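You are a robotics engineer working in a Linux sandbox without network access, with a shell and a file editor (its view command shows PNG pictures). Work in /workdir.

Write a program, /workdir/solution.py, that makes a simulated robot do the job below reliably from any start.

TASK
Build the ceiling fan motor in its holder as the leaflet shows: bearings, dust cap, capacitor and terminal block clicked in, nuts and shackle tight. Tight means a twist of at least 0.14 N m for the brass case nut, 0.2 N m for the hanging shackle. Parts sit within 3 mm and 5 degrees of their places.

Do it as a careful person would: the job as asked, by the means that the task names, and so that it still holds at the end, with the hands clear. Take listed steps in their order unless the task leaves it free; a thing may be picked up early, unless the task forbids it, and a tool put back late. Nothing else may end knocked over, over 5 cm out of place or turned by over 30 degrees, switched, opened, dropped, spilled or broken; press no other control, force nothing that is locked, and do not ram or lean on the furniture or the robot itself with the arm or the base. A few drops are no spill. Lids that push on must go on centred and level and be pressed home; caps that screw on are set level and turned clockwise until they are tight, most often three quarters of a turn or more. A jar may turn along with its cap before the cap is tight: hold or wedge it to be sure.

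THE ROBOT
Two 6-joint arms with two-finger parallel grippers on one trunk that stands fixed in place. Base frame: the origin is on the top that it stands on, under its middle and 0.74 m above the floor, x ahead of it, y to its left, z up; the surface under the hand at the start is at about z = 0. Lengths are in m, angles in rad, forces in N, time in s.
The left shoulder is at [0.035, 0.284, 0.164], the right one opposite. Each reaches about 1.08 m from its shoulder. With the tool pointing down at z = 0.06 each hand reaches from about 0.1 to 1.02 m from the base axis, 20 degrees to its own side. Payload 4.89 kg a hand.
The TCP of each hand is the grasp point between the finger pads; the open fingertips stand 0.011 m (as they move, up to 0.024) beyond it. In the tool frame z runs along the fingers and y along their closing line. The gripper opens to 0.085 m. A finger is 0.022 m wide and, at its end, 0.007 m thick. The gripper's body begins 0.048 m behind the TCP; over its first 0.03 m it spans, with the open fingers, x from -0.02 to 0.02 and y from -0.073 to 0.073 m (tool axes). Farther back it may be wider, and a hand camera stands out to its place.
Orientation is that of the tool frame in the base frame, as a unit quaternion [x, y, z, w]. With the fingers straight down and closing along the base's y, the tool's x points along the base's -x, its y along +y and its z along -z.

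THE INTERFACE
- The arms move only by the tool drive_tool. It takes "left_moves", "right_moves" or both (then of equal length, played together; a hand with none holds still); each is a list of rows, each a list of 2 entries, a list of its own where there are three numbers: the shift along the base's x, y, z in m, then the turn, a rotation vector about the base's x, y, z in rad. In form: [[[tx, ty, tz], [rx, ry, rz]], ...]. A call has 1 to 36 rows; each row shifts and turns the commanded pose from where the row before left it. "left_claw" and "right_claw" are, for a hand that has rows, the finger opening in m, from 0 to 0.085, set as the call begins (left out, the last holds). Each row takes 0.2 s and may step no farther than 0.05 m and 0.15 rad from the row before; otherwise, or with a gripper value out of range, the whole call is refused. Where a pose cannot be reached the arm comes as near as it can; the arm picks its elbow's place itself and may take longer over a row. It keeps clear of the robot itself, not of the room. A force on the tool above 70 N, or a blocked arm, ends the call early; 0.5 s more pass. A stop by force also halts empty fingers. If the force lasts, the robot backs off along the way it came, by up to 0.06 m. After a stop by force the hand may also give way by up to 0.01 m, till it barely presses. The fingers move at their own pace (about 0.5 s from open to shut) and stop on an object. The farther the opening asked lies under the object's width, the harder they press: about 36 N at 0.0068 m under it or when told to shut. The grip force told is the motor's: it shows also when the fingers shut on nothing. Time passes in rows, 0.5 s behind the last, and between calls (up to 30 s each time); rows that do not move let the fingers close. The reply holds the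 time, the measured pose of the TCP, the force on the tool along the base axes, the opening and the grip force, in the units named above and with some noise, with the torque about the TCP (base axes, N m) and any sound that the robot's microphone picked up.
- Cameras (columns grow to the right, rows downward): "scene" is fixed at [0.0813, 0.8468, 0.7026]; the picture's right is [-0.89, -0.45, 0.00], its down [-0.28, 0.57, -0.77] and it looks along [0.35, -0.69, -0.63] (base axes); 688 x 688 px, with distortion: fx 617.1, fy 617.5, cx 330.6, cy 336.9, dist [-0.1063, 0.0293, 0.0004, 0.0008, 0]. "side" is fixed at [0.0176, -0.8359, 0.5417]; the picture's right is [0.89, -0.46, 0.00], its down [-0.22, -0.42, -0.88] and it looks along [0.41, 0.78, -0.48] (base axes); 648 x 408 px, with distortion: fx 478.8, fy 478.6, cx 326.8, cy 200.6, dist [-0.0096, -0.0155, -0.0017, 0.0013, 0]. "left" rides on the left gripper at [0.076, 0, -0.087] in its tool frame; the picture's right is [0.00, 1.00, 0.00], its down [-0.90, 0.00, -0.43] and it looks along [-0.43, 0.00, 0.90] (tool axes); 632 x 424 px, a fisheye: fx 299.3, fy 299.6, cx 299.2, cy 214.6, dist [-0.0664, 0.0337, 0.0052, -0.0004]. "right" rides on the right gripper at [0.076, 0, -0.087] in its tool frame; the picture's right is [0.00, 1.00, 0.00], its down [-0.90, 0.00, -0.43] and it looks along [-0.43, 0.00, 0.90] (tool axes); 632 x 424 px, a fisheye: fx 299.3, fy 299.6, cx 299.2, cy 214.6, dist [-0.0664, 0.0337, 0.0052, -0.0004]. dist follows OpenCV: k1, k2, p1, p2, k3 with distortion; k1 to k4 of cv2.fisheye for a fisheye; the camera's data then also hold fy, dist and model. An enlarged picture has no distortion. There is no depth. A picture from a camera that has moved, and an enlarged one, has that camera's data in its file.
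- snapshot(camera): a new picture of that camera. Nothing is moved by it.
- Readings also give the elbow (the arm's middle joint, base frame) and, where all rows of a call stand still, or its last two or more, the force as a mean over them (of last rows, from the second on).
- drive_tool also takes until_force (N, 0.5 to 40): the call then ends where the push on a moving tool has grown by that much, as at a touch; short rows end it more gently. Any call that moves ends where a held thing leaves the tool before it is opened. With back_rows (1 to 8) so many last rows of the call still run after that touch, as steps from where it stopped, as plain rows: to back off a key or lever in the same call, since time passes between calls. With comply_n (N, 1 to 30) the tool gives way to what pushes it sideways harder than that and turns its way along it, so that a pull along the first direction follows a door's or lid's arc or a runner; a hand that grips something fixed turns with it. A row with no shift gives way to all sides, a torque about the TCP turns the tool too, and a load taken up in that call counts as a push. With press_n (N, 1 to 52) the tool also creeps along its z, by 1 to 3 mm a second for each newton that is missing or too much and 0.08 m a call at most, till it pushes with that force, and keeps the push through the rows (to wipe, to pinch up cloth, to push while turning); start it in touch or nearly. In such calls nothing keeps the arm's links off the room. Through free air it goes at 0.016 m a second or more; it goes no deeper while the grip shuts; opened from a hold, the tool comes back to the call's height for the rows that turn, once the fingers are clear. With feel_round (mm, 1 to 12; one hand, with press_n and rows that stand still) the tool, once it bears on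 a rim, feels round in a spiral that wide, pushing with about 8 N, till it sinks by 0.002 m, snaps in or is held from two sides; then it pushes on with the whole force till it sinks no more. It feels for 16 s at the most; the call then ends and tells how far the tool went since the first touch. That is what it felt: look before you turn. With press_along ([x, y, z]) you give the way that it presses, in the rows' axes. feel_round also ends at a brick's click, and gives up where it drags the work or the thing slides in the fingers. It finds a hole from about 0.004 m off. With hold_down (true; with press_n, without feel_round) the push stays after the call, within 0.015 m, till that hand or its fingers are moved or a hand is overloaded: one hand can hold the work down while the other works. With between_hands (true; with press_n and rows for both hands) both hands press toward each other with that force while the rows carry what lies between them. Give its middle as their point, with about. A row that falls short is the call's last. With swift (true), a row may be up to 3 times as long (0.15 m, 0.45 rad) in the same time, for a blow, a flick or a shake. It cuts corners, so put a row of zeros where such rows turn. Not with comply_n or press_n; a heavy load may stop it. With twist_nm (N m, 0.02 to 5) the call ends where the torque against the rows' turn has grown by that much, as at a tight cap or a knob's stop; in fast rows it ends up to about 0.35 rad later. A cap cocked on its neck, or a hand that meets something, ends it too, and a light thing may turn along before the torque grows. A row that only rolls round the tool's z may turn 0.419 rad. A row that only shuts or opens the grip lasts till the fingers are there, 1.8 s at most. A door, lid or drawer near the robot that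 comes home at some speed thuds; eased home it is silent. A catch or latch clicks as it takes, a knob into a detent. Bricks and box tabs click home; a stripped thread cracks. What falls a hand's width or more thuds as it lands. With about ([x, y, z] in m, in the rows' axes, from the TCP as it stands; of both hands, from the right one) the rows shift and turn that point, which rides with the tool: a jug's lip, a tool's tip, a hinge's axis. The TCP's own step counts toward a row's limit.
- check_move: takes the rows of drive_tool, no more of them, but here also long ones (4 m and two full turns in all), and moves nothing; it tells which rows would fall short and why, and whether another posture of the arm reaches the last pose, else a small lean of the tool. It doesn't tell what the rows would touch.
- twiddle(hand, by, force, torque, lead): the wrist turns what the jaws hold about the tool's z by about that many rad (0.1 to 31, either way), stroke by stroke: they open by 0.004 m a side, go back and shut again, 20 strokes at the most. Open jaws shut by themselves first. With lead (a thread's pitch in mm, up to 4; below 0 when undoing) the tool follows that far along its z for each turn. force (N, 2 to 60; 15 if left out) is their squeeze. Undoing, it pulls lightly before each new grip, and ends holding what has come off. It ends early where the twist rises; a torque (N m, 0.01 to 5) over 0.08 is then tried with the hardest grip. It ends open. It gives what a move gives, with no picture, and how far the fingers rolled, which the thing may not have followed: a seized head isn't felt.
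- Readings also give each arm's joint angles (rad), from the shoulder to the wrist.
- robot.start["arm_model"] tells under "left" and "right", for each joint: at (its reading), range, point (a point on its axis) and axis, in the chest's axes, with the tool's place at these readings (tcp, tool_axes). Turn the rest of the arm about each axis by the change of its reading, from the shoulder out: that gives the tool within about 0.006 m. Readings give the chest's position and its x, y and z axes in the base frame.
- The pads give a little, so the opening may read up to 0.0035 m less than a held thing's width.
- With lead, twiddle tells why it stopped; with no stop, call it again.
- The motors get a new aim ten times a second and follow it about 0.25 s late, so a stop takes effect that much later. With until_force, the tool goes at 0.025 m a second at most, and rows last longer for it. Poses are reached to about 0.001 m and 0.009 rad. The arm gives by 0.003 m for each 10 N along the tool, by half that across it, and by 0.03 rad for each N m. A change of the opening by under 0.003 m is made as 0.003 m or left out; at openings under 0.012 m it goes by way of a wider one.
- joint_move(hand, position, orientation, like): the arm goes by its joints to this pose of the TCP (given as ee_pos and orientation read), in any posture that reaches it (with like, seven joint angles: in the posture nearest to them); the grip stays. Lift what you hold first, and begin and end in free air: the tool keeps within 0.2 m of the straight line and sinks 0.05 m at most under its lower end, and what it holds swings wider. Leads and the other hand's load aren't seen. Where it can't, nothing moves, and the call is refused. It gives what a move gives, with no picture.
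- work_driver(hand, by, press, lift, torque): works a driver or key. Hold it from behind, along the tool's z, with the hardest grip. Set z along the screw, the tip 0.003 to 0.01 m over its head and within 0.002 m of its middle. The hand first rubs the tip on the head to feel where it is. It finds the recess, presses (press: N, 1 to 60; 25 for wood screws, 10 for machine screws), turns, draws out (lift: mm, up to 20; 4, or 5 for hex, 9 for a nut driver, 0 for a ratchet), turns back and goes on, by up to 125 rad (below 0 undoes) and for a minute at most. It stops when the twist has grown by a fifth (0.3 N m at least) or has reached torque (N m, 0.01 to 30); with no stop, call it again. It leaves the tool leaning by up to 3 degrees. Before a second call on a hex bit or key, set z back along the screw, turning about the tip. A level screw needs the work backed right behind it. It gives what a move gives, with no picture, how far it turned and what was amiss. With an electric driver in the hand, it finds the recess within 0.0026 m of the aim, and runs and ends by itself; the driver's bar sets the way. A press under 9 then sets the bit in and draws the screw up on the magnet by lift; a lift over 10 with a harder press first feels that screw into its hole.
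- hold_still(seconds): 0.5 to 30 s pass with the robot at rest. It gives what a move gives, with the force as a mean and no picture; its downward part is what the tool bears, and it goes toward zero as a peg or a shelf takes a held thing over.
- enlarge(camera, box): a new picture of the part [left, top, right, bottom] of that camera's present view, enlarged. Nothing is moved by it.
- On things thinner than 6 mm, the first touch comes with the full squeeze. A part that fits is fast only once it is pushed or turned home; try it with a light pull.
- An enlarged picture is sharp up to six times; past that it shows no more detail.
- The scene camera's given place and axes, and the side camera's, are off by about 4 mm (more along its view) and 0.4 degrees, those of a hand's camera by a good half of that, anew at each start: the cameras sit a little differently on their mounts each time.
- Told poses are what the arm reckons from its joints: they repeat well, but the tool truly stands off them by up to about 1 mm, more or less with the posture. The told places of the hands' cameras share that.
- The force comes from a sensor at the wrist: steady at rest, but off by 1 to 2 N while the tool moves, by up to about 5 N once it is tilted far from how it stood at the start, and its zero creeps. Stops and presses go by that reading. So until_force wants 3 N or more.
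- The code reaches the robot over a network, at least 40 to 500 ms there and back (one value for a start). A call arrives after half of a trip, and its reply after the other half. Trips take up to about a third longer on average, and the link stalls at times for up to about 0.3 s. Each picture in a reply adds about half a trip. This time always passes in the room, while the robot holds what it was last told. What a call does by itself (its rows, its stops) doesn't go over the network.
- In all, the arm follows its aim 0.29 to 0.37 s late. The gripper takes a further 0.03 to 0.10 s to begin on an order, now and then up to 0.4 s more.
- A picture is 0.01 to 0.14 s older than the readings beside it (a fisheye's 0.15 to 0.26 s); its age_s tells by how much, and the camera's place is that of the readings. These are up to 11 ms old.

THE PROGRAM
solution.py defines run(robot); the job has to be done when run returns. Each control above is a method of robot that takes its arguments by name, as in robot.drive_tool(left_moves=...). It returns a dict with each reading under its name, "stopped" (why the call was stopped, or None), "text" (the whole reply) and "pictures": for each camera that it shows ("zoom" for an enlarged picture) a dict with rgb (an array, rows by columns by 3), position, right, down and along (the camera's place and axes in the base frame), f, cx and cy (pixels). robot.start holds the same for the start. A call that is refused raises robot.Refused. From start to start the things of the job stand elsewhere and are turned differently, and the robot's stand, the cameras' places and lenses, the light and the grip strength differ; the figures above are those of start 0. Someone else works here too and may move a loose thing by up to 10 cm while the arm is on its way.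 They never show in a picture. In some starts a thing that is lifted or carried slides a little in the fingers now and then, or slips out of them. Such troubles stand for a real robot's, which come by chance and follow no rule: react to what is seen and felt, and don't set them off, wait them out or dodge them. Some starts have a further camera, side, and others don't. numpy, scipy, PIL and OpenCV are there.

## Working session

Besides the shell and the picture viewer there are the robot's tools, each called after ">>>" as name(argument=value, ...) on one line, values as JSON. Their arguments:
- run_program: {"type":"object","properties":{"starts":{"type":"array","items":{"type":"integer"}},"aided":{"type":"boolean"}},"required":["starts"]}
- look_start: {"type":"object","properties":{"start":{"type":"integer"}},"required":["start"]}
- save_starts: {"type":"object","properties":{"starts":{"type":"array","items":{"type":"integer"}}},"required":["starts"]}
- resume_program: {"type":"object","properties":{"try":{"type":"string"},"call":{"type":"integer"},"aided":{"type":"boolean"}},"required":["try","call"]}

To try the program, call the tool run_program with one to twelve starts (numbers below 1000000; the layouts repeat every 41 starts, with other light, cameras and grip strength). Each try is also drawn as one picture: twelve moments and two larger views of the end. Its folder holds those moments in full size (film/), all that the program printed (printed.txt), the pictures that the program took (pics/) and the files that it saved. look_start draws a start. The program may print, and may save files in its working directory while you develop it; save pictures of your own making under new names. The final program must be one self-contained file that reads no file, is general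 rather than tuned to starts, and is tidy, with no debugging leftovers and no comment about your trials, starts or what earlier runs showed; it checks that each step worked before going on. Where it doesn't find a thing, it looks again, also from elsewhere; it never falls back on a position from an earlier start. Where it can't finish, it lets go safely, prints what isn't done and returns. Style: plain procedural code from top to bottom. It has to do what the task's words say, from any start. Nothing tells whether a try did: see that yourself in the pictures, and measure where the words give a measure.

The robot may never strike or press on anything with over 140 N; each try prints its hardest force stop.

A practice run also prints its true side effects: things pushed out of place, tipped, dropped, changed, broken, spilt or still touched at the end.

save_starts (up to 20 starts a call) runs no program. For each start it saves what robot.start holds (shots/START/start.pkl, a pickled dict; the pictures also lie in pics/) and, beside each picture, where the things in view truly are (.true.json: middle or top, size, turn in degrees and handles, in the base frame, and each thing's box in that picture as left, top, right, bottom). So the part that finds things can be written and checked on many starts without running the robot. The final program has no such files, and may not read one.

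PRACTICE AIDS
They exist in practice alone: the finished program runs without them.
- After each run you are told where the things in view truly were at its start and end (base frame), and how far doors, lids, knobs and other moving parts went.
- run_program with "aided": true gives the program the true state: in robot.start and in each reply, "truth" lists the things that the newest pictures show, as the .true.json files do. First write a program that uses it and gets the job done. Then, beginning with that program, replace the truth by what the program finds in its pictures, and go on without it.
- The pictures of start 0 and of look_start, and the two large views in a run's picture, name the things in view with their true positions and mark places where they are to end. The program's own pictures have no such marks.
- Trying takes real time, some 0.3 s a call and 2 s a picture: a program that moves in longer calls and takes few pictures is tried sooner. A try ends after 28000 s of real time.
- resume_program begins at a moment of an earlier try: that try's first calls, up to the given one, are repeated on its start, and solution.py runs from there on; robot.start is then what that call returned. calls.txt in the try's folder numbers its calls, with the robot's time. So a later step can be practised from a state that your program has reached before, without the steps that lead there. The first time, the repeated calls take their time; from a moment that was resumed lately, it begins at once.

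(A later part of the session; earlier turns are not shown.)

```bash
cd /workdir && cat src/80_fit.py
```

```text
# ---------------------------------------------------------------- fitting a part

# Of each part: what it goes onto and, as heights of its foot over that thing's origin in mm, from where it is lowered,
# where it may catch on the way, below which it may be let go, how low the hand must be able to take it, and its home.
FITS = {'red bearing': ('case', 31, [27], 25, 23.5, 21),
        'rotor ring': ('case', 48, [44, 41], 38.5, 37.5, 34),
        'stator': ('case', 43, [39, 31], 27, 23, 22),
        'spacer': ('shaft', 181, [177, 94], 85, 60, 59.8),
        'cover': ('case', 181, [62, 51], 49, 44, 44),
        'washer': ('stud', 67, [64], 60, 56, 48.5),
        'nut': ('stud in washer', 67, [64], 60, 55, 50.5),
        'blue bearing': ('shaft', 181, [177, 94, 81], 85, 77, 74),
        'dust cap': ('shaft', 181, [167, 84, 81], 82, 77, 77),
        'carrier plate': ('shaft', 181, [177], 140, 94, 94),
        'terminal block': ('carrier plate', 12, [8], 7, 4, 3),
        'capacitor': ('carrier plate', 14, [10], 9, 4, 3),
        'sleeve': ('shaft', 181, [177], 150, 122, 121.8),
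        'canopy': ('shaft', 181, [139, 123, 97], 105, 95, 94.8),
        'shackle': ('shaft', 181, [177], 175, 168, 162.8)}
POCKETS = {'terminal block': (-24, 0), 'capacitor': (25, 0)}

# Parts that click in: the fingers' opening for pressing on them and the height of their top, in mm.
CLICKS = {'red bearing': (18, 10), 'blue bearing': (21, 11), 'dust cap': (26, 12), 'terminal block': (6, 17), 'capacitor': (14, 38)}

# Parts that screw on, and the twist in N m that makes them tight.
THREADS = {'nut': 0.14, 'shackle': 0.2}


def fitted(kind):
    return [thing for thing in known(kind) if not thing.get('loose')]


def target_for(kind):
    """What the next part of this kind goes onto, as it is known so far."""
    name = FITS[kind][0]
    if name.startswith('stud'):
        return dict(kind=name, T=W['case']['T'] @ frame(np.r_[STUDS[len(fitted(kind))], 0] * MM))
    return dict(kind=name, T=W['case']['T']) if name == 'shaft' else fitted(name)[0]


def seat(kind, target, height, yaw=0.):
    """The part's pose on its target with its foot at this height in mm."""
    return target['T'] @ frame(np.r_[POCKETS.get(kind, (0, 0)), height] * MM, rot(yaw * UP))


def yaws_for(kind):
    return np.radians(np.arange(0, 360, {'cover': 120, 'terminal block': 180}.get(kind, 15)))


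def lookouts(hand, T):
    """Two poses side by side, straight above the given one, where the open hand has room."""
    boxes, around = hand_boxes(0.085), scene(hand)
    for height in np.arange(0.02, 0.2, 0.01):
        poses = [shifted(T, height * UP + side * T[:3, 1]) for side in (-0.016, 0, 0.016)]
        if all(room_at(P, boxes, around) > 0.012 for P in poses):
            break
    return poses


def measure(thing, pics, rises=(0,)):
    """Measures a thing in the holder, near where it is thought to be. Tells how well it matches."""
    form, kind, T = form_of(thing), thing['kind'], thing['T']
    pics, poses = [screened(pic, thing) for pic in pics], [T]
    if kind in ('carrier plate', 'terminal block', 'capacitor', 'canopy'):
        poses += [turned(T, 0.035 * level(angle)) for angle in np.arange(6) * np.pi / 3]
    if kind in ('carrier plate', 'terminal block', 'shackle'):
        span = 90 if kind == 'shackle' else 12
        poses = [turned(P, yaw * UP) for P in poses for yaw in np.radians(np.arange(-span, span + 1, 3))]
    if kind == 'shaft':
        poses, rises = [shifted(T, (x, y, 0)) for x, y in product((-0.002, 0, 0.002), repeat=2)], (-1.5, 0, 1.5)
    tilt = 0.1 if kind in ('case', 'stud', 'stud in washer') else 1
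    found = [T] + [P for _, P in search(form, poses, pics, 0.004, 0.4 * MM, np.array(rises) * MM)[:3]]
    found = [fit(form, P, pics, (1, 1, 0.2 if len(rises) == 1 else 1, tilt, tilt, 2), reaches=(0.8, 0.6, 0.45, 0.35, 0.25, 0.2))
             for P in found]
    T = max(found, key=lambda P: match(form, P, pics, alone=False) - 10 * apart(P, thing['T'])[0])
    if kind == 'case':
        T = turned_to_marks('studs', T, pics, 8)
    log('sight', kind, pics[0].get('name'), round(match(form, T, pics, alone=False), 2), mm(moved(T, form['middle']) - middle_of(thing)), deg(rotvec(T[:3, :3] @ thing['T'][:3, :3].T)))
    thing['T'] = T
    return match(form, T, pics, alone=False)


def pictures_from(hand, poses, thing):
    pics = []
    for T in poses:
        travel(hand, T, claw=0.085)
        pics.append(photo(hand, middle_of(thing), form_of(thing)['size'] + 0.008))
    return pics


def take_aim(hand, T, target):
    """Measures what a part goes onto, with the hand turned as it will be at pose T. The motor has play in its holder."""
    pics = pictures_from(hand, lookouts(hand, T)[::2], target)
    before, middle = target['T'], middle_of(target)
    if measure(target, pics) < 0.3:
        target['T'] = before
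        raise Trouble(f"the {target['kind']} cannot be made out")
    ray = moved(target['T'], form_of(target)['height'] * UP) - np.mean([pic['eye'] for pic in pics], 0)
    target['T'] = shifted(target['T'], ray * (middle - middle_of(target))[2] / ray[2])
    for thing in W['things'] if target['kind'] != 'carrier plate' else ():
        if thing['kind'] in (*FITS, 'case') and not thing.get('loose') and thing is not target:
            thing['T'] = shifted(thing['T'], middle_of(target) - middle)


def foot_height(hand, target):
    return moved(inverse(target['T']), (tool(hand) @ W['held'][hand]['grip'])[:3, 3])[2] / MM


def slide_on(hand, kind, target, yaw):
    """Lowers the held part on its way home till it is held up, slowly where it may catch. Tells its height."""
    _, _, catches, _, lowest, home = FITS[kind]
    for force in (5, 7, 7):
        heights = [foot_height(hand, target)]
        while heights[-1] > home - 2:
            heights.append(heights[-1] - (1 if any(-2 < heights[-1] - z < 6 for z in catches + [lowest, home]) else 3.5))
        drive(hand, [carrying(hand, seat(kind, target, z, yaw)) for z in heights[1:]], wait=1, until_force=force)
        height = foot_height(hand, target)
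        log('slid to', round(height, 1), force_on(hand))
        if height < lowest + 1.5 or height > heights[0] - 1:
            break
    return height


def insert(hand, kind, target, yaw):
    """Brings the held part over its target and lowers it till it is safe to let go."""
    _, start, _, safe, _, _ = FITS[kind]
    travel(hand, carrying(hand, seat(kind, target, start + 20, yaw)), wait=2)
    look_in_hand(hand)
    above = carrying(hand, seat(kind, target, start, yaw))
    glide(hand, above, 0.004, until_force=6, wait=1)
    settle(hand, above)
    for _ in range(3):
        height = slide_on(hand, kind, target, yaw)
        holding(hand)
        if height < safe:
            return
        before = tool(hand)
        drive(hand, [], wait=4, press_n=8, feel_round=3, press_along=[0, 0, -1])
        log('felt', mm(tool(hand)[:3, 3] - before[:3, 3]))
        if foot_height(hand, target) > height - 1.5:
            break
        target = dict(target, T=shifted(target['T'], (tool(hand) - before)[:3, 3] * (1, 1, 0)))
    if foot_height(hand, target) > safe:
        raise Trouble(f'the {kind} does not go in')


def press_pose(hand, thing, centre, width):
    """The pose with the most room in which the fingertips bear on the centre of the part's top."""
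    around, yaw = scene(hand, [thing]), heading(W['aim'][hand][:3, 1]) + np.pi / 2
    stances = [(0, aside * MM) for aside in (0, 3, -3, 6, -6)]
    stances += [(lean, -0.011 * np.sign(lean)) for lean in np.outer(np.arange(0.1, 1.01, 0.1), (1, -1)).ravel()]
    poses = []
    for lean, aside in stances:
        R = downward(yaw, lean)
        T = frame(centre - R @ (aside, 0, finger_reach(width)), R)
        if arm_room(hand, T, hand_boxes(width), around) is not None:
            gaps = [hand_gap(shifted(T, z * UP), hand_boxes(wide, width), around['points'], 0.003)
                    for z, wide in ((0, width), (0.014, opening(hand)))]
            poses.append((min(0.0015, *gaps), T))
    if not poses:
        raise Trouble(f"no way to press on the {thing['kind']}")
    log('press pose', [round(p[0] * 1000, 1) for p in poses[:9]], deg(np.pi - tilt_of(max(poses, key=lambda item: item[0])[1])), mm(max(p[0] for p in poses)))
    return max(poses, key=lambda item: item[0])[1]


def press_home(hand, thing, home, force):
    """Presses on the part's top with both fingertips. Tells how far above its home it then is, in mm."""
    width, top = np.array(CLICKS[thing['kind']]) * MM
    T = press_pose(hand, thing, moved(home, top * UP), width)
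    rise(hand, max(0.002, T[2, 3] + 0.014 - W['aim'][hand][2, 3]))
    glide(hand, shifted(T, 0.014 * UP), 0.008, until_force=6)
    set_fingers(hand, width)
    log('press touch', mm(lower(hand, shifted(T, -0.004 * UP), 4, 0.001) - 0.004))
    drive(hand, [], wait=10, press_n=force, press_along=[0, 0, -1])
    log('pressed', mm(tool(hand)[:3, 3] - T[:3, 3]))
    glide(hand, shifted(T, 0.004 * UP), 0.003, wait=1)
    height = lower(hand, shifted(T, -0.004 * UP), 4, 0.001) - 0.004
    glide(hand, shifted(T, 0.012 * UP), 0.004)
    log('height after press', mm(height), W['heard'])
    return height / MM


def click_in(hand, thing, home):
    """Presses the part till it is heard to snap in, or sits as low as it does when it has."""
    for force in (32, 45):
        height = press_home(hand, thing, home, force)
        if W['heard'] and height < 2.5:
            return
    if height > 0.5:
        raise Trouble(f"the {thing['kind']} does not click in")


def window(hand, T, width, around):
    """How far the tool can roll round its axis from this pose: anticlockwise and clockwise."""
    boxes, ends = hand_boxes(width + 2 * FINGER_ROOM, width), []
    for way in (-0.1, 0.1):
        angle = 0
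        while True:
            P = turned(T, (angle + way) * T[:3, 2])
            if not arm_fits(hand, P, boxes, around, 0) or room_at(P, boxes, around, most=0.005) < 0.002:
                break
            angle += way
        ends.append(abs(angle))
    return ends


def roll(hand, T, start, end, step, claw, **options):
    """Sets the fingers at pose T rolled clockwise by start, then rolls on to end. Tells whether it was stopped."""
    angles = np.r_[start, start, np.linspace(start, end, int(abs(end - start) / step) + 2)]
    return drive(hand, [turned(T, angle * T[:3, 2]) for angle in angles], claw, **options)


def twist_on(hand):
    return W['reading'][hand + '_torque'][2]


def upright_at(spot, tips, width, R):
    """The tool's pose straight over the spot, turned like R, with its fingertips at this height in mm."""
    return frame((*spot[:2], tips * MM + finger_reach(width)), downward(heading(R[:, 1]) + np.pi / 2))


def turn_nut_down(hand, nut, grasp, T, back, ahead):
    """Turns the nut down its stud stroke by stroke, and at last in small steps. Tells the twists it met.

    grasp: where the hand holds it. T: where it takes hold anew. back, ahead: how far it has room to roll."""
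    angle, rolled, twists, stops, zeros = 0., 0., np.zeros(1), 0, [twist_on(hand)]
    tight = THREADS['nut']
    while rolled < 60 and (twists > 0.08).sum() < 20:
        if angle > ahead - 0.1:
            if grasp is not T:
                drive(hand, [], claw=nut['wide'], wait=3)
                glide(hand, turned(T, angle * T[:3, 2]), 0.002)
            roll(hand, T, angle, -back, 0.4, nut['wide'])
            grasp, angle = T, -back
            zeros.append(twist_on(hand))
        seated, before = max(twists[-3:]) > 0.08, joints_of(hand)[5]
        end = min(ahead, angle + (0.25 if seated else np.pi))
        stopped = roll(hand, grasp, angle, end, 0.07 if seated else 0.3, 0., wait=2, twist_nm=0.3 if seated else 0.14)
        gone = (joints_of(hand)[5] - before) * MIRROR[hand][1]
        angle, rolled = angle + gone, rolled + max(gone, 0.1)
        stopped = bool(stopped) and 'torque' in stopped
        twists, stops = np.r_[twists, 0.1 if stopped else twist_on(hand) - np.mean(zeros)], stops + (stopped and seated)
        log('rolled', round(rolled, 2), 'twist', round(twists[-1], 3), stops, mm(opening(hand)), force_on(hand))
        if abs(opening(hand) - nut['width']) > 0.004:
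            raise Missing('the nut has left the fingers')
        if max(twists) > 1.2 * tight and ((twists > 1.45 * tight).sum() + stops > 1 or (twists > 0.08).sum() > 9):
            break
    return max(*twists, 0.3 * (stops > 2))


def screw_nut(hand, nut):
    """Screws the nut on till it is tight, and lets go of it."""
    grasp = W['aim'][hand]
    T = upright_at(grasp[:3, 3], 69.5, nut['width'], grasp[:3, :3])
    if W['held'].pop(hand, None) and np.pi - tilt_of(grasp) > 0.035:
        grasp = T = upright_at((grasp @ nut['grip'])[:3, 3], 69.5, nut['width'], grasp[:3, :3])
        set_fingers(hand, nut['wide'])
        glide(hand, T, 0.002)
    nut['hold'] = T
    try:
        back, ahead = window(hand, T, nut['width'], scene(hand, [nut]))
        log('window', back, ahead)
        if back + ahead < 0.6:
            raise Trouble('no room to turn the nut')
        twist = turn_nut_down(hand, nut, grasp, T, back, ahead)
    finally:
        set_fingers(hand, nut['wide'])
    if twist < THREADS['nut']:
        raise Trouble(f'the nut took a twist of only {twist:.2f} N m')


def over_shackle(hand, shackle, turn, tips):
    """Takes the open hand over the shackle, with its closing line at this angle to the pin and room to roll on.

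    Gives the pose at which its fingertips are at the given height in mm."""
    poses = [upright_at(middle_of(shackle), tips, 0.025, shackle['T'][:3, :3] @ rot((turn + half) * UP)) for half in (0, np.pi)]
    T = max(poses, key=lambda T: window(hand, T, 0.034, scene(hand, [shackle]))[1])
    travel(hand, shifted(T, (0.245 - tips * MM) * UP), claw=0.042)
    return T


def run_down(hand, shackle, T, strokes):
    """Runs the shackle down by half turns. The fingers drive it loosely, so that they do not lever on the shaft."""
    back, ahead = window(hand, T, 0.034, scene(hand, [shackle]))
    log('window', back, ahead)
    if back + ahead < np.pi:
        raise Trouble('no room to turn the shackle')
    end, zero = min(ahead, np.pi), joints_of(hand)[5]
    for goal, claw in [(min(end, 0.5), 0.)] + [(end, 0.0265), (end - np.pi, 0.042)] * strokes:
        for _ in range(3):
            if not roll(hand, T, (joints_of(hand)[5] - zero) * MIRROR[hand][1], goal, 0.4, claw):
                break
        log('stroke', round(goal, 1), mm(opening(hand)), force_on(hand))


def hold_canopy(hand):
    """Presses on the canopy, with a fingertip on each side of its boss. The shaft is held by the friction this makes.

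    Gives the pose to which the hand has to withdraw."""
    top, around = moved(fitted('canopy')[0]['T'], 0.054 * UP), scene(hand)
    for lean, yaw in product((64, 60), (80, 70, 90, 60, 100, 50, 110, 120)):
        R = downward(-np.radians(yaw) * MIRROR[hand][1], -np.radians(lean))
        T = frame(top - R @ (0.011, 0, finger_reach(0.054)), R)
        away = shifted(T, 0.008 * UP - 0.14 * R[:, 2])
        if joints_for(hand, T) is not None and route(hand, W['aim'][hand], away, hand_boxes(0.085, 0.054), around):
            travel(hand, away, claw=0.054)
            if glide(hand, shifted(T, 0.008 * UP), 0.01, until_force=6) or lower(hand, shifted(T, -0.006 * UP), 4, 0.001) > 0.011:
                glide(hand, away, 0.01)
                raise Trouble('the fingers met something at the canopy')
            drive(hand, [], wait=10, press_n=52, press_along=[0, 0, -1], hold_down=True)
            return away
    raise Trouble('the canopy cannot be held')


def pull_tight(hand, shackle):
    """Grips the shackle's cheeks, bears on the ends of its pin and turns it till the shaft slips. Tells the twist."""
    T, other = over_shackle(hand, shackle, 0, shackle['T'][2, 3] / MM + 48.5), OTHER[hand]
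    away, twists = hold_canopy(other), []
    try:
        zero = twist_on(hand)
        lower(hand, T, 5, 0.004)
        drive(hand, [], wait=2)
        zero = (zero + twist_on(hand)) / 2
        set_fingers(hand, 0.)
        log('cheeks', mm(opening(hand)), mm(tool(hand)[:3, 3] - T[:3, 3]), force_on(hand), force_on(other))
        if gripping(hand, 'shackle', 0.0264, 0.002):
            drive(hand, [], wait=10, press_n=48)
            for _ in range(12):
                drive(hand, [turned(W['aim'][hand], angle * T[:3, 2]) for angle in (0.06, 0.12)])
                twists.append(twist_on(hand) - zero)
                log('twist', round(twists[-1], 3), mm(opening(hand)), mm(tool(hand)[:3, 3] - T[:3, 3]), force_on(hand), force_on(other))
            drive(hand, [], wait=6, press_n=2)
    finally:
        set_fingers(hand, 0.042)
        rise(hand, 0.04)
        rise(other, 0.02)
        glide(other, away)
    return np.mean(sorted(twists)[-4:]) if twists else 0.


def screw_shackle(hand, shackle):
    """Screws the shackle on till it is tight, and lets go of it."""
    home, twist = shackle['home'], 0.
    if hand in W['held']:
        let_go(hand)
        T = upright_at(home[:3, 3], 196, 0.025, tool(hand)[:3, :3])
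        glide(hand, T, 0.002)
        settle(hand, T)
        run_down(hand, shackle, T, 9)
    for _ in range(4):
        if step_back(hand, shackle) == 'gone':
            raise Missing('the shackle is not on the shaft')
        height = (shackle['T'] - home)[2, 3] / MM
        log('shackle height', round(height, 1), deg(heading(shackle['T'][:3, 0])))
        if height < 1.2:
            twist = pull_tight(hand, shackle)
            if twist > 1.1 * THREADS['shackle']:
                return
        else:
            T = over_shackle(hand, shackle, np.pi / 2, 196)
            if lower(hand, T, 5, 0.004) < 0.002:
                run_down(hand, shackle, T, int(height / 0.75) + 2)
    if twist < THREADS['shackle']:
        raise Trouble(f'the shackle took a twist of only {twist:.2f} N m')


def make_fast(hand, thing):
    """Screws the part tight, clicks it in or just lets go of it, as its kind asks."""
    if thing['kind'] == 'nut':
        screw_nut(hand, thing)
    elif thing['kind'] == 'shackle':
        screw_shackle(hand, thing)
    elif hand in W['held']:
        let_go(hand)
    if thing['kind'] in CLICKS:
        click_in(hand, thing, thing['home'])
    thing['fast'] = True


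def verdict(thing, pics):
    """Tells whether the pictures show a part that was put in as 'home', as sitting 'high' in its place, or as 'gone'."""
    thing['T'] = thing['home']
    before, score = middle_of(thing), measure(thing, pics, np.arange(-2, 9))
    off = middle_of(thing) - before
    if score < 0.4 or norm(off[:2]) > 0.004:
        return 'gone'
    if abs(off[2]) > 0.0027 or tilt_of(thing['T']) > 0.07:
        return 'high'
    if thing['kind'] != 'shackle':
        thing['T'] = shifted(thing['T'], -off[2] * UP)
    return 'home'


def step_back(hand, thing):
    """Backs away from the part just put in and tells how it sits."""
    thing['T'] = thing['home']
    poses = lookouts(hand, W['aim'][hand])
    glide(hand, poses[1], 0.012)
    return verdict(thing, pictures_from(hand, poses[::2], thing))
```

```bash
cd /workdir && cat src/90_job.py
```

```text
# ---------------------------------------------------------------- the job

PARTS = ['red bearing', 'rotor ring', 'stator', 'spacer', 'cover', 'washer', 'washer', 'washer', 'nut', 'nut', 'nut',
         'blue bearing', 'dust cap', 'carrier plate', 'terminal block', 'capacitor', 'sleeve', 'canopy', 'shackle']


def plan_fit(thing, target):
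    """A plan to take the part from where it lies straight onto its target; None if there is none."""
    kind = thing['kind']
    goals = [seat(kind, target, FITS[kind][4], yaw) for yaw in yaws_for(kind)]

    def goals_for(hand, grip, around):
        if kind in THREADS:
            return [(3 / (0.1 + sum(window(hand, goal @ grip['G'], grip['width'], around))), goal) for goal in goals[::2]]
        return [(0, goal) for goal in goals]

    return plan_grip(thing, goals_for, True)


def neighbours(thing, gap):
    """The loose parts within this gap of the thing, the nearest first."""
    tree = cKDTree(cloud_of(thing))
    gaps = [(tree.query(cloud_of(other))[0].min(), other) for other in W['things'] if other.get('loose') and other is not thing]
    return [other for distance, other in sorted(gaps, key=lambda item: item[0]) if distance < gap]


def burdens(thing):
    """The loose parts that lie or lean on the thing."""
    tree, top = cKDTree(cloud_of(thing)[:, :2]), middle_of(thing)[2]
    return [other for other in neighbours(thing, 0.006) if cloud_of(other)[:, 2].min() > top - 0.004
            and tree.query(middle_of(other)[:2])[0] < 0.012
            or 0.2 < abs(other['T'][2, 2]) < 0.98 and cloud_of(other)[:, 2].max() > cloud_of(thing)[:, 2].max()]


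def move_away(thing):
    """Sets a part down where it is free. Tells whether there was a way to."""
    plan = plan_move(thing)
    if plan:
        log('move', thing['kind'], [plan[k] for k in ('hand', 'park', 'lean')], round(plan['cost'], 2), mm(plan['goal'][:3, 3]))
        pick_up(thing, plan)
        set_down(plan['hand'], plan['goal'])
    return plan is not None


def bring(kind):
    """Puts the next part of this kind in its place, after clearing it and standing it up if need be. Gives the part."""
    for _ in range(6):
        thing, target = locate(kind), target_for(kind)
        thing['chosen'] = 2
        log('located', kind, DEV['n'] - 1, round(thing['score'], 2), mm(middle_of(thing)), deg(tilt_of(thing['T'])))
        if any(confirmed(other, other['kind']) and any(other is burden for burden in burdens(thing)) and move_away(other)
               for other in neighbours(thing, 0.006)):
            continue
        plan = plan_fit(thing, target)
        if plan:
            break
        if not move_away(thing) and not any(other['kind'] != 'washer' and confirmed(other, other['kind']) and move_away(other)
                                            for other in neighbours(thing, 0.05)):
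            thing['chosen'] = -2
            raise Trouble(f'the fingers have no room at the {kind}')
    else:
        raise Trouble(f'the {kind} cannot be stood up')
    hand, yaw = plan['hand'], heading((inverse(target['T']) @ plan['goal'])[:3, 0])
    log('plan', [plan[k] for k in ('hand', 'park', 'lean')], round(plan['cost'], 2), deg(yaw))
    make_way(hand, plan['park'])
    take_aim(hand, seat(kind, target, FITS[kind][1], yaw) @ plan['G'], target)
    pick_up(thing, plan)
    W['heard'] = False
    thing.update(home=seat(kind, target, FITS[kind][5], yaw), hold=seat(kind, target, FITS[kind][4], yaw) @ plan['G'],
                 plan=plan, fast=False)
    insert(hand, kind, target, yaw)
    checkpoint(kind.split()[0] + '_in')
    return thing


def come_back(thing):
    """Takes the open hand back to where it let go of the part."""
    hand, T = thing['plan']['hand'], thing['hold']
    make_way(hand, thing['plan']['park'])
    travel(hand, lookouts(hand, T)[1], claw=thing['wide'])
    if thing['kind'] == 'nut' and lower(hand, T, 6) > 0.002:
        raise Trouble('the fingers met something at the nut')


def fit_part(kind):
    """Fits the next part of this kind. If one is in its place already from an attempt before, goes on with that."""
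    thing = next((thing for thing in known(kind) if thing.get('loose') and 'home' in thing), None)
    state = 'gone'
    if thing:
        thing['T'] = thing['home']
        state = verdict(thing, close_ups(thing, form_of(thing)['size'] + 0.012))
        log('second look', state)
    if state != 'home' or not thing['fast']:
        if state != 'gone' and kind in (*THREADS, *CLICKS):
            come_back(thing)
        else:
            if thing:
                del thing['home']
            thing = bring(kind)
        make_fast(thing['plan']['hand'], thing)
        if step_back(thing['plan']['hand'], thing) != 'home':
            raise Trouble(f'the {kind} does not sit in its place')
    thing['loose'] = False


def back_off(hand):
    """Lifts the hand, with what it holds, straight up till it is clear of things."""
    boxes, around = hand_boxes(opening(hand)), scene(hand)
    W['aim'][hand], load = tool(hand), load_of(hand)
    for height in np.arange(0, 0.2, 0.01):
        T = shifted(W['aim'][hand], height * UP)
        if room_at(T, boxes, around, load) > 0.015 or arm_room(hand, T, boxes, around) is None:
            break
    if height:
        glide(hand, T, 0.004, until_force=25)


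def put_back(hand):
    """Sets what the hand holds down where it came from, or else lets it go on whatever is below."""
    thing = W['held'][hand]
    try:
        set_down(hand, thing['T'])
    except Missing:
        raise
    except Trouble:
        lower(hand, shifted(tool(hand), -0.25 * UP), 5, 0.004)
        let_go(hand)
        back_off(hand)


def recover():
    """After a step that went wrong: frees the hands, puts back what they still hold and looks for what they dropped."""
    for hand in HANDS:
        thing = W['held'].get(hand)
        try:
            if thing:
                holding(hand)
                thing.pop('home', None)
            back_off(hand)
            if thing:
                put_back(hand)
        except Missing:
            spot = (tool(hand) @ W['held'].pop(hand)['grip'])[:3, 3]
            set_fingers(hand, thing['wide'])
            back_off(hand)
            if 'home' not in thing or norm((spot - thing['home'][:3, 3])[:2]) > 0.02:
                look_near(thing, spot)


def persist(tries, step, *arguments):
    """Does a step, and does it anew if it goes wrong."""
    for _ in range(tries):
        try:
            return step(*arguments)
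        except Trouble as trouble:
            reason = str(trouble)
            log('TROUBLE', trouble)
            recover()
            checkpoint('recovered')
    raise Lost(reason)


def survey():
    find_holder()
    add_found(PARTS, survey_pictures())


def survey_again():
    """Finds all loose parts anew."""
    pics = survey_pictures()
    W['things'] = [thing for thing in W['things'] if not thing.get('loose') or 'home' in thing]
    add_found([kind for index, kind in enumerate(PARTS) if len(known(kind)) <= PARTS[:index].count(kind)], pics)


def unfitted():
    return [kind for index, kind in enumerate(PARTS) if len(fitted(kind)) <= PARTS[:index].count(kind)]


def withdraw():
    for hand in HANDS:
        make_way(hand, 0)


def run(robot):
    begin(robot)
    try:
        persist(3, survey)
        for kind in PARTS:
            try:
                persist(4, fit_part, kind)
            except Lost:
                persist(2, survey_again)
                persist(4, fit_part, kind)
    except (Lost, Trouble) as reason:
        print(f"Stopped, because {reason}. Not fitted: {', '.join(unfitted())}.")
    else:
        print('The motor is built.')
    try:
        persist(2, withdraw)
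    except (Lost, Trouble) as reason:
        print(f'The hands are not parked, because {reason}.')
```

```bash
cd /workdir && cat src/10_arm.py src/20_shapes.py
```

```text
from itertools import product

import cv2
import numpy as np
from scipy.ndimage import maximum_filter
from scipy.spatial import cKDTree
from scipy.spatial.transform import Rotation

MM = 0.001
UP = np.array([0., 0., 1.])
HANDS = ('right', 'left')
OTHER = {'left': 'right', 'right': 'left'}
MIRROR = {'left': np.array([1., -1., 1.]), 'right': np.ones(3)}
SHOULDER = np.array([0.06, -0.42, 0.164])
JOINT_LOW = np.array([-2.9, -1.6, 0.2, -1.1, 0.45, -2.95])
JOINT_HIGH = np.array([2.9, 1.9, 2.8, 4.7, 2.7, 2.95])
CAMERA_AT = np.array([0.0757, 0., -0.087])
CAMERA_AXES = Rotation.from_euler('zy', [90, -25.5], degrees=True).as_matrix()
STILL = [[0, 0, 0], [0, 0, 0]]

W = {}


class Trouble(Exception):
    """A step did not work."""


class Missing(Trouble):
    """A part is not where it was thought to be."""


class Lost(Exception):
    """The job cannot be finished."""


# ---------------------------------------------------------------- geometry

def rot(v):
    return cv2.Rodrigues(np.asarray(v, float))[0]


def rotvec(R):
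    return Rotation.from_matrix(R).as_rotvec()


def norm(v):
    return np.linalg.norm(v, axis=-1)


def unit(v):
    v = np.asarray(v, float)
    return v / (norm(v)[..., None] + 1e-12)


def cross(a, b):
    return np.array([a[1] * b[2] - a[2] * b[1], a[2] * b[0] - a[0] * b[2], a[0] * b[1] - a[1] * b[0]])


def level(angle):
    return np.array([np.cos(angle), np.sin(angle), 0.])


def frame(p=(0, 0, 0), R=None):
    T = np.eye(4)
    T[:3, 3] = p
    if R is not None:
        T[:3, :3] = R
    return T


def inverse(T):
    return frame(-T[:3, :3].T @ T[:3, 3], T[:3, :3].T)


def moved(T, points):
    return points @ T[:3, :3].T + T[:3, 3]


def shifted(T, d):
    return frame(T[:3, 3] + d, T[:3, :3])


def turned(T, v, about=None):
    about = T[:3, 3] if about is None else about
    return frame(about + rot(v) @ (T[:3, 3] - about), rot(v) @ T[:3, :3])


def swing(a, b):
    """The shortest turn that takes direction a to direction b, as a rotation vector."""
    n = cross(a, b)
    return (unit(n) if norm(n) > 1e-9 else np.array([1., 0, 0])) * np.arctan2(norm(n), a @ b)


def heading(v):
    return np.arctan2(v[1], v[0])


def tilt_of(T):
    return np.arccos(np.clip(T[2, 2], -1, 1))


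def downward(yaw, lean=0.):
    """Tool axes with the fingers down, leaning towards yaw. At a positive lean the camera is on the upper side."""
    return rot([0, 0, yaw]) @ rot([0, np.pi - lean, 0]) @ rot([0, 0, np.pi])


# ---------------------------------------------------------------- the arms' shape

def joints_for(hand, T):
    """The joint angles for a pose of the tool; None if it is out of reach."""
    m = MIRROR[hand]
    z, x = T[:3, 2] * m, T[:3, 0] * m
    w = T[:3, 3] * m - 0.242 * z - SHOULDER
    r = np.hypot(w[0], w[1])
    if r < 0.15:
        return None
    q1 = heading(w) - np.arcsin(0.134 / r)
    ahead, side = level(q1), level(q1 + np.pi / 2)
    u = unit(cross(z, side))
    a, b = (w - 0.1 * u) @ ahead, (w - 0.1 * u)[2]
    c = (a * a + b * b - 0.425 ** 2 - 0.392 ** 2) / (2 * 0.425 * 0.392)
    if abs(c) > 1:
        return None
    q3 = np.arccos(c)
    q2 = np.arctan2(a, b) - np.arctan2(0.392 * np.sin(q3), 0.425 + 0.392 * c)
    q = np.array([q1, q2, q3, q2 + q3 + np.arctan2(u[2], u @ ahead), np.arccos(z @ side),
                  np.arctan2(x @ cross(u, z), -x @ u)])
    return q if np.all(q > JOINT_LOW) and np.all(q < JOINT_HIGH) else None


def arm_at(hand, q):
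    """The tool's frame, and balls (x, y, z, radius) that fill the arm: 28 for its links, then 12 for its wrist."""
    ahead, side = level(q[0]), level(q[0] + np.pi / 2)
    elbow = SHOULDER + 0.425 * (ahead * np.sin(q[1]) + UP * np.cos(q[1]))
    wrist = elbow + 0.392 * (ahead * np.sin(q[1] + q[2]) + UP * np.cos(q[1] + q[2]))
    u = ahead * np.cos(q[3] - q[1] - q[2]) + UP * np.sin(q[3] - q[1] - q[2])
    z = side * np.cos(q[4]) + cross(side, u) * np.sin(q[4])
    x = cross(u, z) * np.sin(q[5]) - u * np.cos(q[5])
    w = wrist + 0.134 * side + 0.1 * u
    links = [(SHOULDER - 0.14 * UP, SHOULDER + 0.01 * UP, 0.072, 4),
             (SHOULDER + 0.06 * side, SHOULDER + 0.16 * side, 0.066, 4),
             (0.9 * SHOULDER + 0.1 * elbow + 0.138 * side, elbow + 0.138 * side, 0.058, 9),
             (elbow + 0.01 * side, elbow + 0.16 * side, 0.064, 3),
             (0.9 * elbow + 0.1 * wrist, 0.15 * elbow + 0.85 * wrist, 0.046, 8),
             (wrist - 0.02 * side, wrist + 0.09 * side, 0.047, 4),
             (w - 0.125 * u, w - 0.04 * u, 0.047, 3),
             (w - 0.025 * z, w + 0.09 * z, 0.045, 5)]
    m = MIRROR[hand]
    balls = np.vstack([np.c_[np.linspace(a, b, n) * m, np.full(n, r)] for a, b, r, n in links])
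    return frame((w + 0.242 * z) * m, np.c_[x * m, cross(z * m, x * m), z * m]), balls


def finger_reach(width):
    """How far the fingertips stand beyond the TCP at this opening."""
    return 0.0243 - 0.05715 + np.sqrt(0.05715 ** 2 - ((width - 0.012) / 2) ** 2)


def hand_boxes(width, shut=None):
    """Low and high corners of boxes that fill the hand while it shuts from width to shut. The pads come first."""
    shut = width if shut is None else shut
    tip, root = finger_reach(shut) / MM, finger_reach(width) / MM - 37.5
    a, b = shut / 2 / MM, width / 2 / MM
    finger = [(-11, a, root, 11, b + 7, tip), (-8, a + 7, root, 8, b + 14, tip - 6),
              (-14, a + 1, root - 22, 14, b + 36, root + 4)]
    boxes = [box for x0, y0, z0, x1, y1, z1 in finger
             for box in ((x0, y0, z0, x1, y1, z1), (x0, -y1, z0, x1, -y0, z1))]
    span = 67 + b / 5
    boxes += [(-21, -span, -100, 21, span, -46), (-21, a - 8, -50, 21, b + 20, root - 8),
              (-21, -b - 20, -50, 21, 8 - a, root - 8), (-40, -32, -160, 40, 32, -98), (-26, -41, -160, 26, 41, -98),
              (-58, -22, -122, -30, 22, -80), (62, -17, -116, 101, 17, -79), (38, -8, -128, 75, 8, -100)]
    return np.array(boxes).reshape(-1, 2, 3) * MM


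def box_gaps(boxes, points):
    """Distance of every point from every box."""
    middle, half = np.float32([boxes.mean(1), (boxes[:, 1] - boxes[:, 0]) / 2])[..., None]
    squares = 0
    for i, along in enumerate(np.ascontiguousarray(points.T, np.float32)):
        squares = squares + np.maximum(abs(along - middle[:, i]) - half[:, i], 0) ** 2
    return np.sqrt(squares)


def ball_gap(a, b):
    return (norm(a[:, None, :3] - b[:, :3]) - a[:, None, 3] - b[:, 3]).min()


def own_gap(T, balls, boxes):
    """How near the hand and wrist come to their own arm."""
    hand = box_gaps(boxes, moved(inverse(T), balls[:28, :3])) - balls[:28, 3]
    return min(hand.min(), ball_gap(balls[32:], balls[:17]))


# ---------------------------------------------------------------- the parts' shapes (in mm, z up as they are fitted)

def lathe(*profile, at=(0, 0, 0), turn=(0, 0, 0), sides=32, stretch=(1, 1)):
    """A turned body. The profile runs outwards, up and inwards: (radius, height[, paint from here on])."""
    paint = []
    for point in profile:
        paint.append(point[2] if len(point) > 2 else paint[-1])
    rz = np.array([point[:2] for point in profile], float)
    a = (np.arange(sides) + 0.5) * 2 * np.pi / sides
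    ring = np.c_[np.cos(a), np.sin(a)] * stretch * (1 + (np.pi / sides) ** 2 / 3 if sides > 6 else 1)
    grid = np.dstack([rz[:, None, :1] * ring, np.repeat(rz[:, 1:], sides, 1)])
    return (grid @ rot(turn).T + at) * MM, paint


def brick(x0, x1, y0, y1, z0, z1, paint):
    return lathe((0, z0, paint), (2 ** 0.5, z0), (2 ** 0.5, z1), (0, z1), sides=4,
                 at=((x0 + x1) / 2, (y0 + y1) / 2, 0), stretch=((x1 - x0) / 2, (y1 - y0) / 2))


def rod(r, z0, z1, paint, sides=16, **place):
    return lathe((0, z0, paint), (r, z0), (r, z1), (0, z1), sides=sides, **place)


def shape(pieces, step):
    """Faces of the pieces, and samples of their edges and of their skin, about step mm apart."""
    faces, edges, skin = [], [], []
    for grid, paint in pieces:
        quads = np.stack([grid, np.roll(grid, -1, 1), np.roll(grid, (-1, -1), (0, 1)), np.roll(grid, -1, 0)], 2)
        normals = np.cross(quads[:, :, 2] - quads[:, :, 0], quads[:, :, 3] - quads[:, :, 1])
        real, normals, sides = norm(normals)[:, 0] > 1e-10, unit(normals), grid.shape[1]
        for i in np.flatnonzero(real):
            faces.append(quads[i])
            a, b, c, d = quads[i].transpose(1, 0, 2)
            crease = normals[i, 0] @ normals[i - 1, 0] < 0.93 or paint[i] != paint[i - 1]
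            crease = crease and 'coil' not in (paint[i], paint[i - 1])
            for p, q, beside, sharp in ((a, b, normals[i - 1], crease), (a, d, np.roll(normals[i], 1, 0), sides <= 6)):
                length = norm(q - p).max()
                if length > 1e-5 and np.abs(beside - normals[i]).max() + (q is b) * sharp > 1e-6:
                    count = int(length / step / MM) + 1
                    for s in (np.arange(count) + 0.5) / count:
                        edges.append(np.c_[p + s * (q - p), unit(q - p), normals[i], beside,
                                           np.full(sides, sharp), norm(q - p) / count])
            rows = int(norm(d - a).max() / step / MM) + 1
            for t in (np.arange(rows) + 0.5) / rows:
                p, q = a + t * (d - a), b + t * (c - b)
                count = int(norm(q - p).max() / step / MM) + 1
                for s in (np.arange(count) + 0.5) / count:
                    skin.append(np.c_[p + s * (q - p), normals[i], norm(q - p) * norm(d - a) / count / rows,
                                      np.full(sides, list(PAINTS).index(paint[i]))])
    edges, skin = np.vstack(edges), np.vstack(skin)
    cloud = np.vstack([edges[edges[:, 12] > 0, :3], skin[:, :3]])
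    cloud = cloud[np.unique(np.round(cloud / step / MM), axis=0, return_index=True)[1]]
    low, high = cloud.min(0), cloud.max(0)
    return dict(faces=np.vstack(faces), edges=edges, skin=skin, cloud=cloud, middle=(low + high) / 2,
                height=high[2], size=norm(cloud - (low + high) / 2).max(),
                paint=list(PAINTS)[np.argmax(np.bincount(skin[:, 7].astype(int), skin[:, 6] * (skin[:, 7] > 0)))])


# Each paint's ranges of log brightness, log red/green and log green/blue, against those of the bench top.
PAINTS = {'any': None,
          'brass': ((-1.6, 1.2), (-0.3, 0.25), (0.22, 2.0)),
          'yellow': ((-0.2, 1.0), (-0.25, 0.1), (0.2, 1.2)),
          'copper': ((-1.0, 0.6), (0.18, 0.8), (-0.1, 0.5)),
          'coil': ((-1.5, 0.6), (0.2, 1.0), (0.1, 1.5)),
          'red': ((-0.6, 0.8), (0.12, 1.0), (-0.6, -0.02)),
          'blue': ((-0.7, 0.7), (-1.0, -0.3), (-1.3, -0.55)),
          'navy': ((-1.3, 0.1), (-0.6, -0.17), (-0.9, -0.33)),
          'black': ((-3.5, -0.65), (-0.5, 0.03), (-0.6, -0.03)),
          'white': ((-0.05, 1.3), (-0.45, -0.06), (-0.5, -0.05)),
          'steel': ((-0.4, 1.2), (-0.45, -0.09), (-0.55, -0.1)),
          'iron': ((-1.5, 0.2), (-0.45, -0.09), (-0.55, -0.1)),
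          'grey': ((-3.5, 1.2), (-0.45, -0.07), (-0.55, -0.08)),
          'metal': ((-0.75, 1.2), (-0.45, -0.05), (-0.55, -0.07)),
          'wood': ((-1.0, 0.6), (-0.09, 0.1), (-0.11, 0.17))}

STUD_RADIUS = 73
STUDS = [level(a)[:2] * STUD_RADIUS for a in np.radians([0, 120, 240])]
FLANGE, STUD_TOP = 44, 64
RAIL, WASHER_PITCH = 3.2, 46


def bearing(bore, seal, outer, height, paint):
    return [lathe((bore + 0.7, 0, 'steel'), (seal[0], 0, paint), (seal[1], 0, 'steel'), (outer - 0.4, 0, 'any'),
                  (outer, 0.4), (outer, height - 0.4), (outer - 0.4, height, 'steel'), (seal[1], height, paint),
                  (seal[0], height, 'steel'), (bore + 0.7, height, 'any'), (bore, height - 0.7), (bore, 0.7))]


def stud(x, y, foot=FLANGE):
    return lathe((0, foot, 'any'), (2.5, foot), (2.5, STUD_TOP - 1.6), (1.5, STUD_TOP), (0, STUD_TOP), at=(x, y, 0), sides=16)


def washer(z):
    return lathe((3.2, 0, 'steel'), (7.7, 0, 'any'), (8, 0.3), (8, 1.7), (7.7, 2, 'steel'), (3.2, 2, 'any'), (2.9, 1.7), (2.9, 0.3),
                 at=(0, 0, z))


def build_shapes():
    across = (np.pi / 2, 0, 0)
    case = [lathe((0, 12, 'any'), (50, 12), (62, 41), (80, 41), (80, 43), (79, FLANGE, 'iron'), (66, FLANGE, 'metal'),
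                  (61.5, FLANGE, 'any'), (60.3, 42.8), (60.3, 34), (53.3, 34, 'iron'), (38, 16), (20.8, 16, 'any'), (20.8, 27),
                  (17.3, 27), (16.1, 25.9), (16.1, 21), (10.8, 21), (10.8, 16), (0, 16), sides=64)]
    case += [stud(x, y) for x, y in STUDS]
    upper_shaft = [(7.4, 72), (4.9, 72), (4.9, 139.5), (5, 139.6), (5, 152.5), (4, 155.5), (0, 155.5)]
    pocket = [brick(-34.1, -32.1, -17.3, 17.3, 3, 7.8, 'navy'), brick(-15.9, -13.9, -17.3, 17.3, 3, 7.8, 'navy'),
              brick(-32.1, -15.9, -17.3, -15.3, 3, 7.8, 'navy'), brick(-32.1, -15.9, 15.3, 17.3, 3, 7.8, 'navy')]
    pieces = {
        'case': (case, 4),
        'holder': ([brick(-92, 92, -92, 92, 0, 10, 'any'),
                    lathe((66, 10, 'any'), (86, 10), (86, 39), (66, 39), sides=48)], 4),
        'tray': ([brick(-65, 65, -75, 75, 0, 12, 'any'), brick(-0.3, 6.7, -66, 66, 12, 20, 'any')]
                 + [rod(r, 12, 22, 'any', at=(x, y, 0)) for x, y, r in
                    ((-37, -22, 2.3), (-37, 14, 2.3), (-37, 50, 2.3), (45, -38, 4.5), (45, 14, 4.5), (45, 52, 6.5))], 4),
        'stand': ([lathe((11, 0, 'any'), (46, 0), (46, 19, 'wood'), (11, 19, 'any'), sides=48)], 4),
        'lump': ([rod(30, 0, 25, 'any')], 4),
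        'red bearing': (bearing(6.05, (8.15, 13.75), 16, 10, 'red'), 2.5),
        'blue bearing': (bearing(7.5, (9.9, 15), 17.5, 11, 'blue'), 2.5),
        'rotor ring': ([lathe((51, 0, 'any'), (57.3, 0), (57.3, 2.9), (59.9, 2.9), (59.9, 16.9), (57.3, 16.9, 'yellow'),
                              (57.3, 20), (51, 20, 'any'), (51, 16.9), (48.8, 16.9), (48.8, 2.9), (51, 2.9), sides=64)], 4),
        'stator': ([lathe((0, 0, 'any'), (5.9, 0), (5.9, 10), (10.5, 10), (10.5, 37.8), (7.4, 37.8), *upper_shaft),
                    lathe((10.5, 14.7, 'any'), (48.5, 14.7), (48.5, 26.8), (42.5, 26.8, 'coil'), (40, 30), (35, 30),
                          (33, 26.8, 'any'), (28.5, 26.8, 'coil'), (26, 30), (23, 30), (20.5, 26.8, 'any'), (10.5, 26.8),
                          sides=48)], 3),
        'shaft': ([lathe((0, 52, 'any'), (7.4, 52), *upper_shaft, at=(0, 0, 22))], 1.5),
        'stud': ([stud(0, 0, 48.5)], 0.7),
        'stud in washer': ([stud(0, 0, 50.5), washer(48.5)], 0.7),
        'studs': ([stud(x, y) for x, y in STUDS], 1),
        'holes': ([rod(3, 4.45, 4.5, 'any', at=(x, y, 0)) for x, y in STUDS], 1),
        'spacer': ([lathe((8.3, 0, 'brass'), (10.7, 0), (10.7, 14), (8.3, 14), (7.65, 13.3), (7.65, 0.7))], 2.5),
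        'cover': ([lathe((61, 0, 'any'), (63.5, 0), (63.5, 2, 'copper'), (80, 2), (80, 4.5), (63.9, 4.5), (63.9, 13),
                         (61.6, 16.5), (42, 22.5), (22, 25, 'any'), (22, 36.3), (21.4, 37), (18.7, 37), (17.7, 35.8),
                         (17.7, 30), (12, 30), (12, 23), sides=64)], 4),
        'washer': ([washer(0)], 1.5),
        'nut': ([lathe((0, 14, 'any'), (3, 14), (3, 0, 'brass'), (5.5, 0), (5.5, 16), (9.2, 16), (9.8, 16.9), (9.8, 27.1), (9.2, 28),
                       (0, 28))], 2),
        'dust cap': ([lathe((22.3, 0, 'any'), (25, 0), (25, 11), (23.9, 12, 'steel'), (8.25, 12, 'any'), (8.25, 10),
                            (22.3, 10))], 3),
        'carrier plate': ([lathe((5.2, 0, 'navy'), (40, 0), (40, 3), (9.4, 3), (9.4, 27.8), (5.2, 27.8, 'any'), sides=48),
                           lathe((12.7, 3, 'navy'), (14.7, 3), (14.7, 10), (12.7, 10), at=(25, 0, 0))] + pocket, 3),
        'terminal block': ([brick(-7.7, 7.7, -15, 15, 0, 11.5, 'white')]
                           + [brick(-7.7, 7.7, y - 3.6, y + 3.6, 11.5, 17, 'white') for y in (-10.2, 0, 10.2)]
                           + [rod(2.3, 17, 17.1, 'any', 8, at=(x, y, 0)) for x in (-4, 4) for y in (-10, 0, 10)], 2),
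        'capacitor': ([lathe((0, 0, 'white'), (11.8, 0), (12.6, 0.8), (12.6, 37.2), (11.8, 38), (11.2, 38, 'copper'), (0, 38)),
                       rod(2.5, 38, 42, 'any', 8)], 2.5),
        'sleeve': ([lathe((5.8, 0, 'black'), (9.4, 0), (9.4, 27), (5.8, 27), (5.15, 26.3), (5.15, 0.7))], 2.5),
        'canopy': ([lathe((41, 0, 'copper'), (43, 0), (43, 42), (36.7, 53.2), (14.6, 56), (14.6, 67.2), (13.8, 68),
                          (4.9, 68, 'any'), (4.9, 54), (41, 42), sides=48)], 4),
        'shackle': ([lathe((0, 14, 'any'), (5, 14), (5, 0, 'metal'), (12.5, 0), (12.5, 17), (0, 17)),
                     brick(-12, 12, -13.2, 13.2, 17, 21, 'metal'), brick(-12, 12, -13.2, -11.2, 21, 53.5, 'metal'),
                     brick(-12, 12, 11.2, 13.2, 21, 53.5, 'metal'),
                     rod(4.2, -16.2, 16.2, 'any', 8, at=(0, 0, 41.6), turn=across),
                     lathe((0, -11, 'black'), (13.3, -11), (13.3, -7), (9, -2), (9, 2), (13.3, 7), (13.3, 11), (0, 11),
                           at=(0, 0, 41.6), turn=across, sides=24)], 2.5)}
    return {kind: shape(*made) for kind, made in pieces.items()}
```

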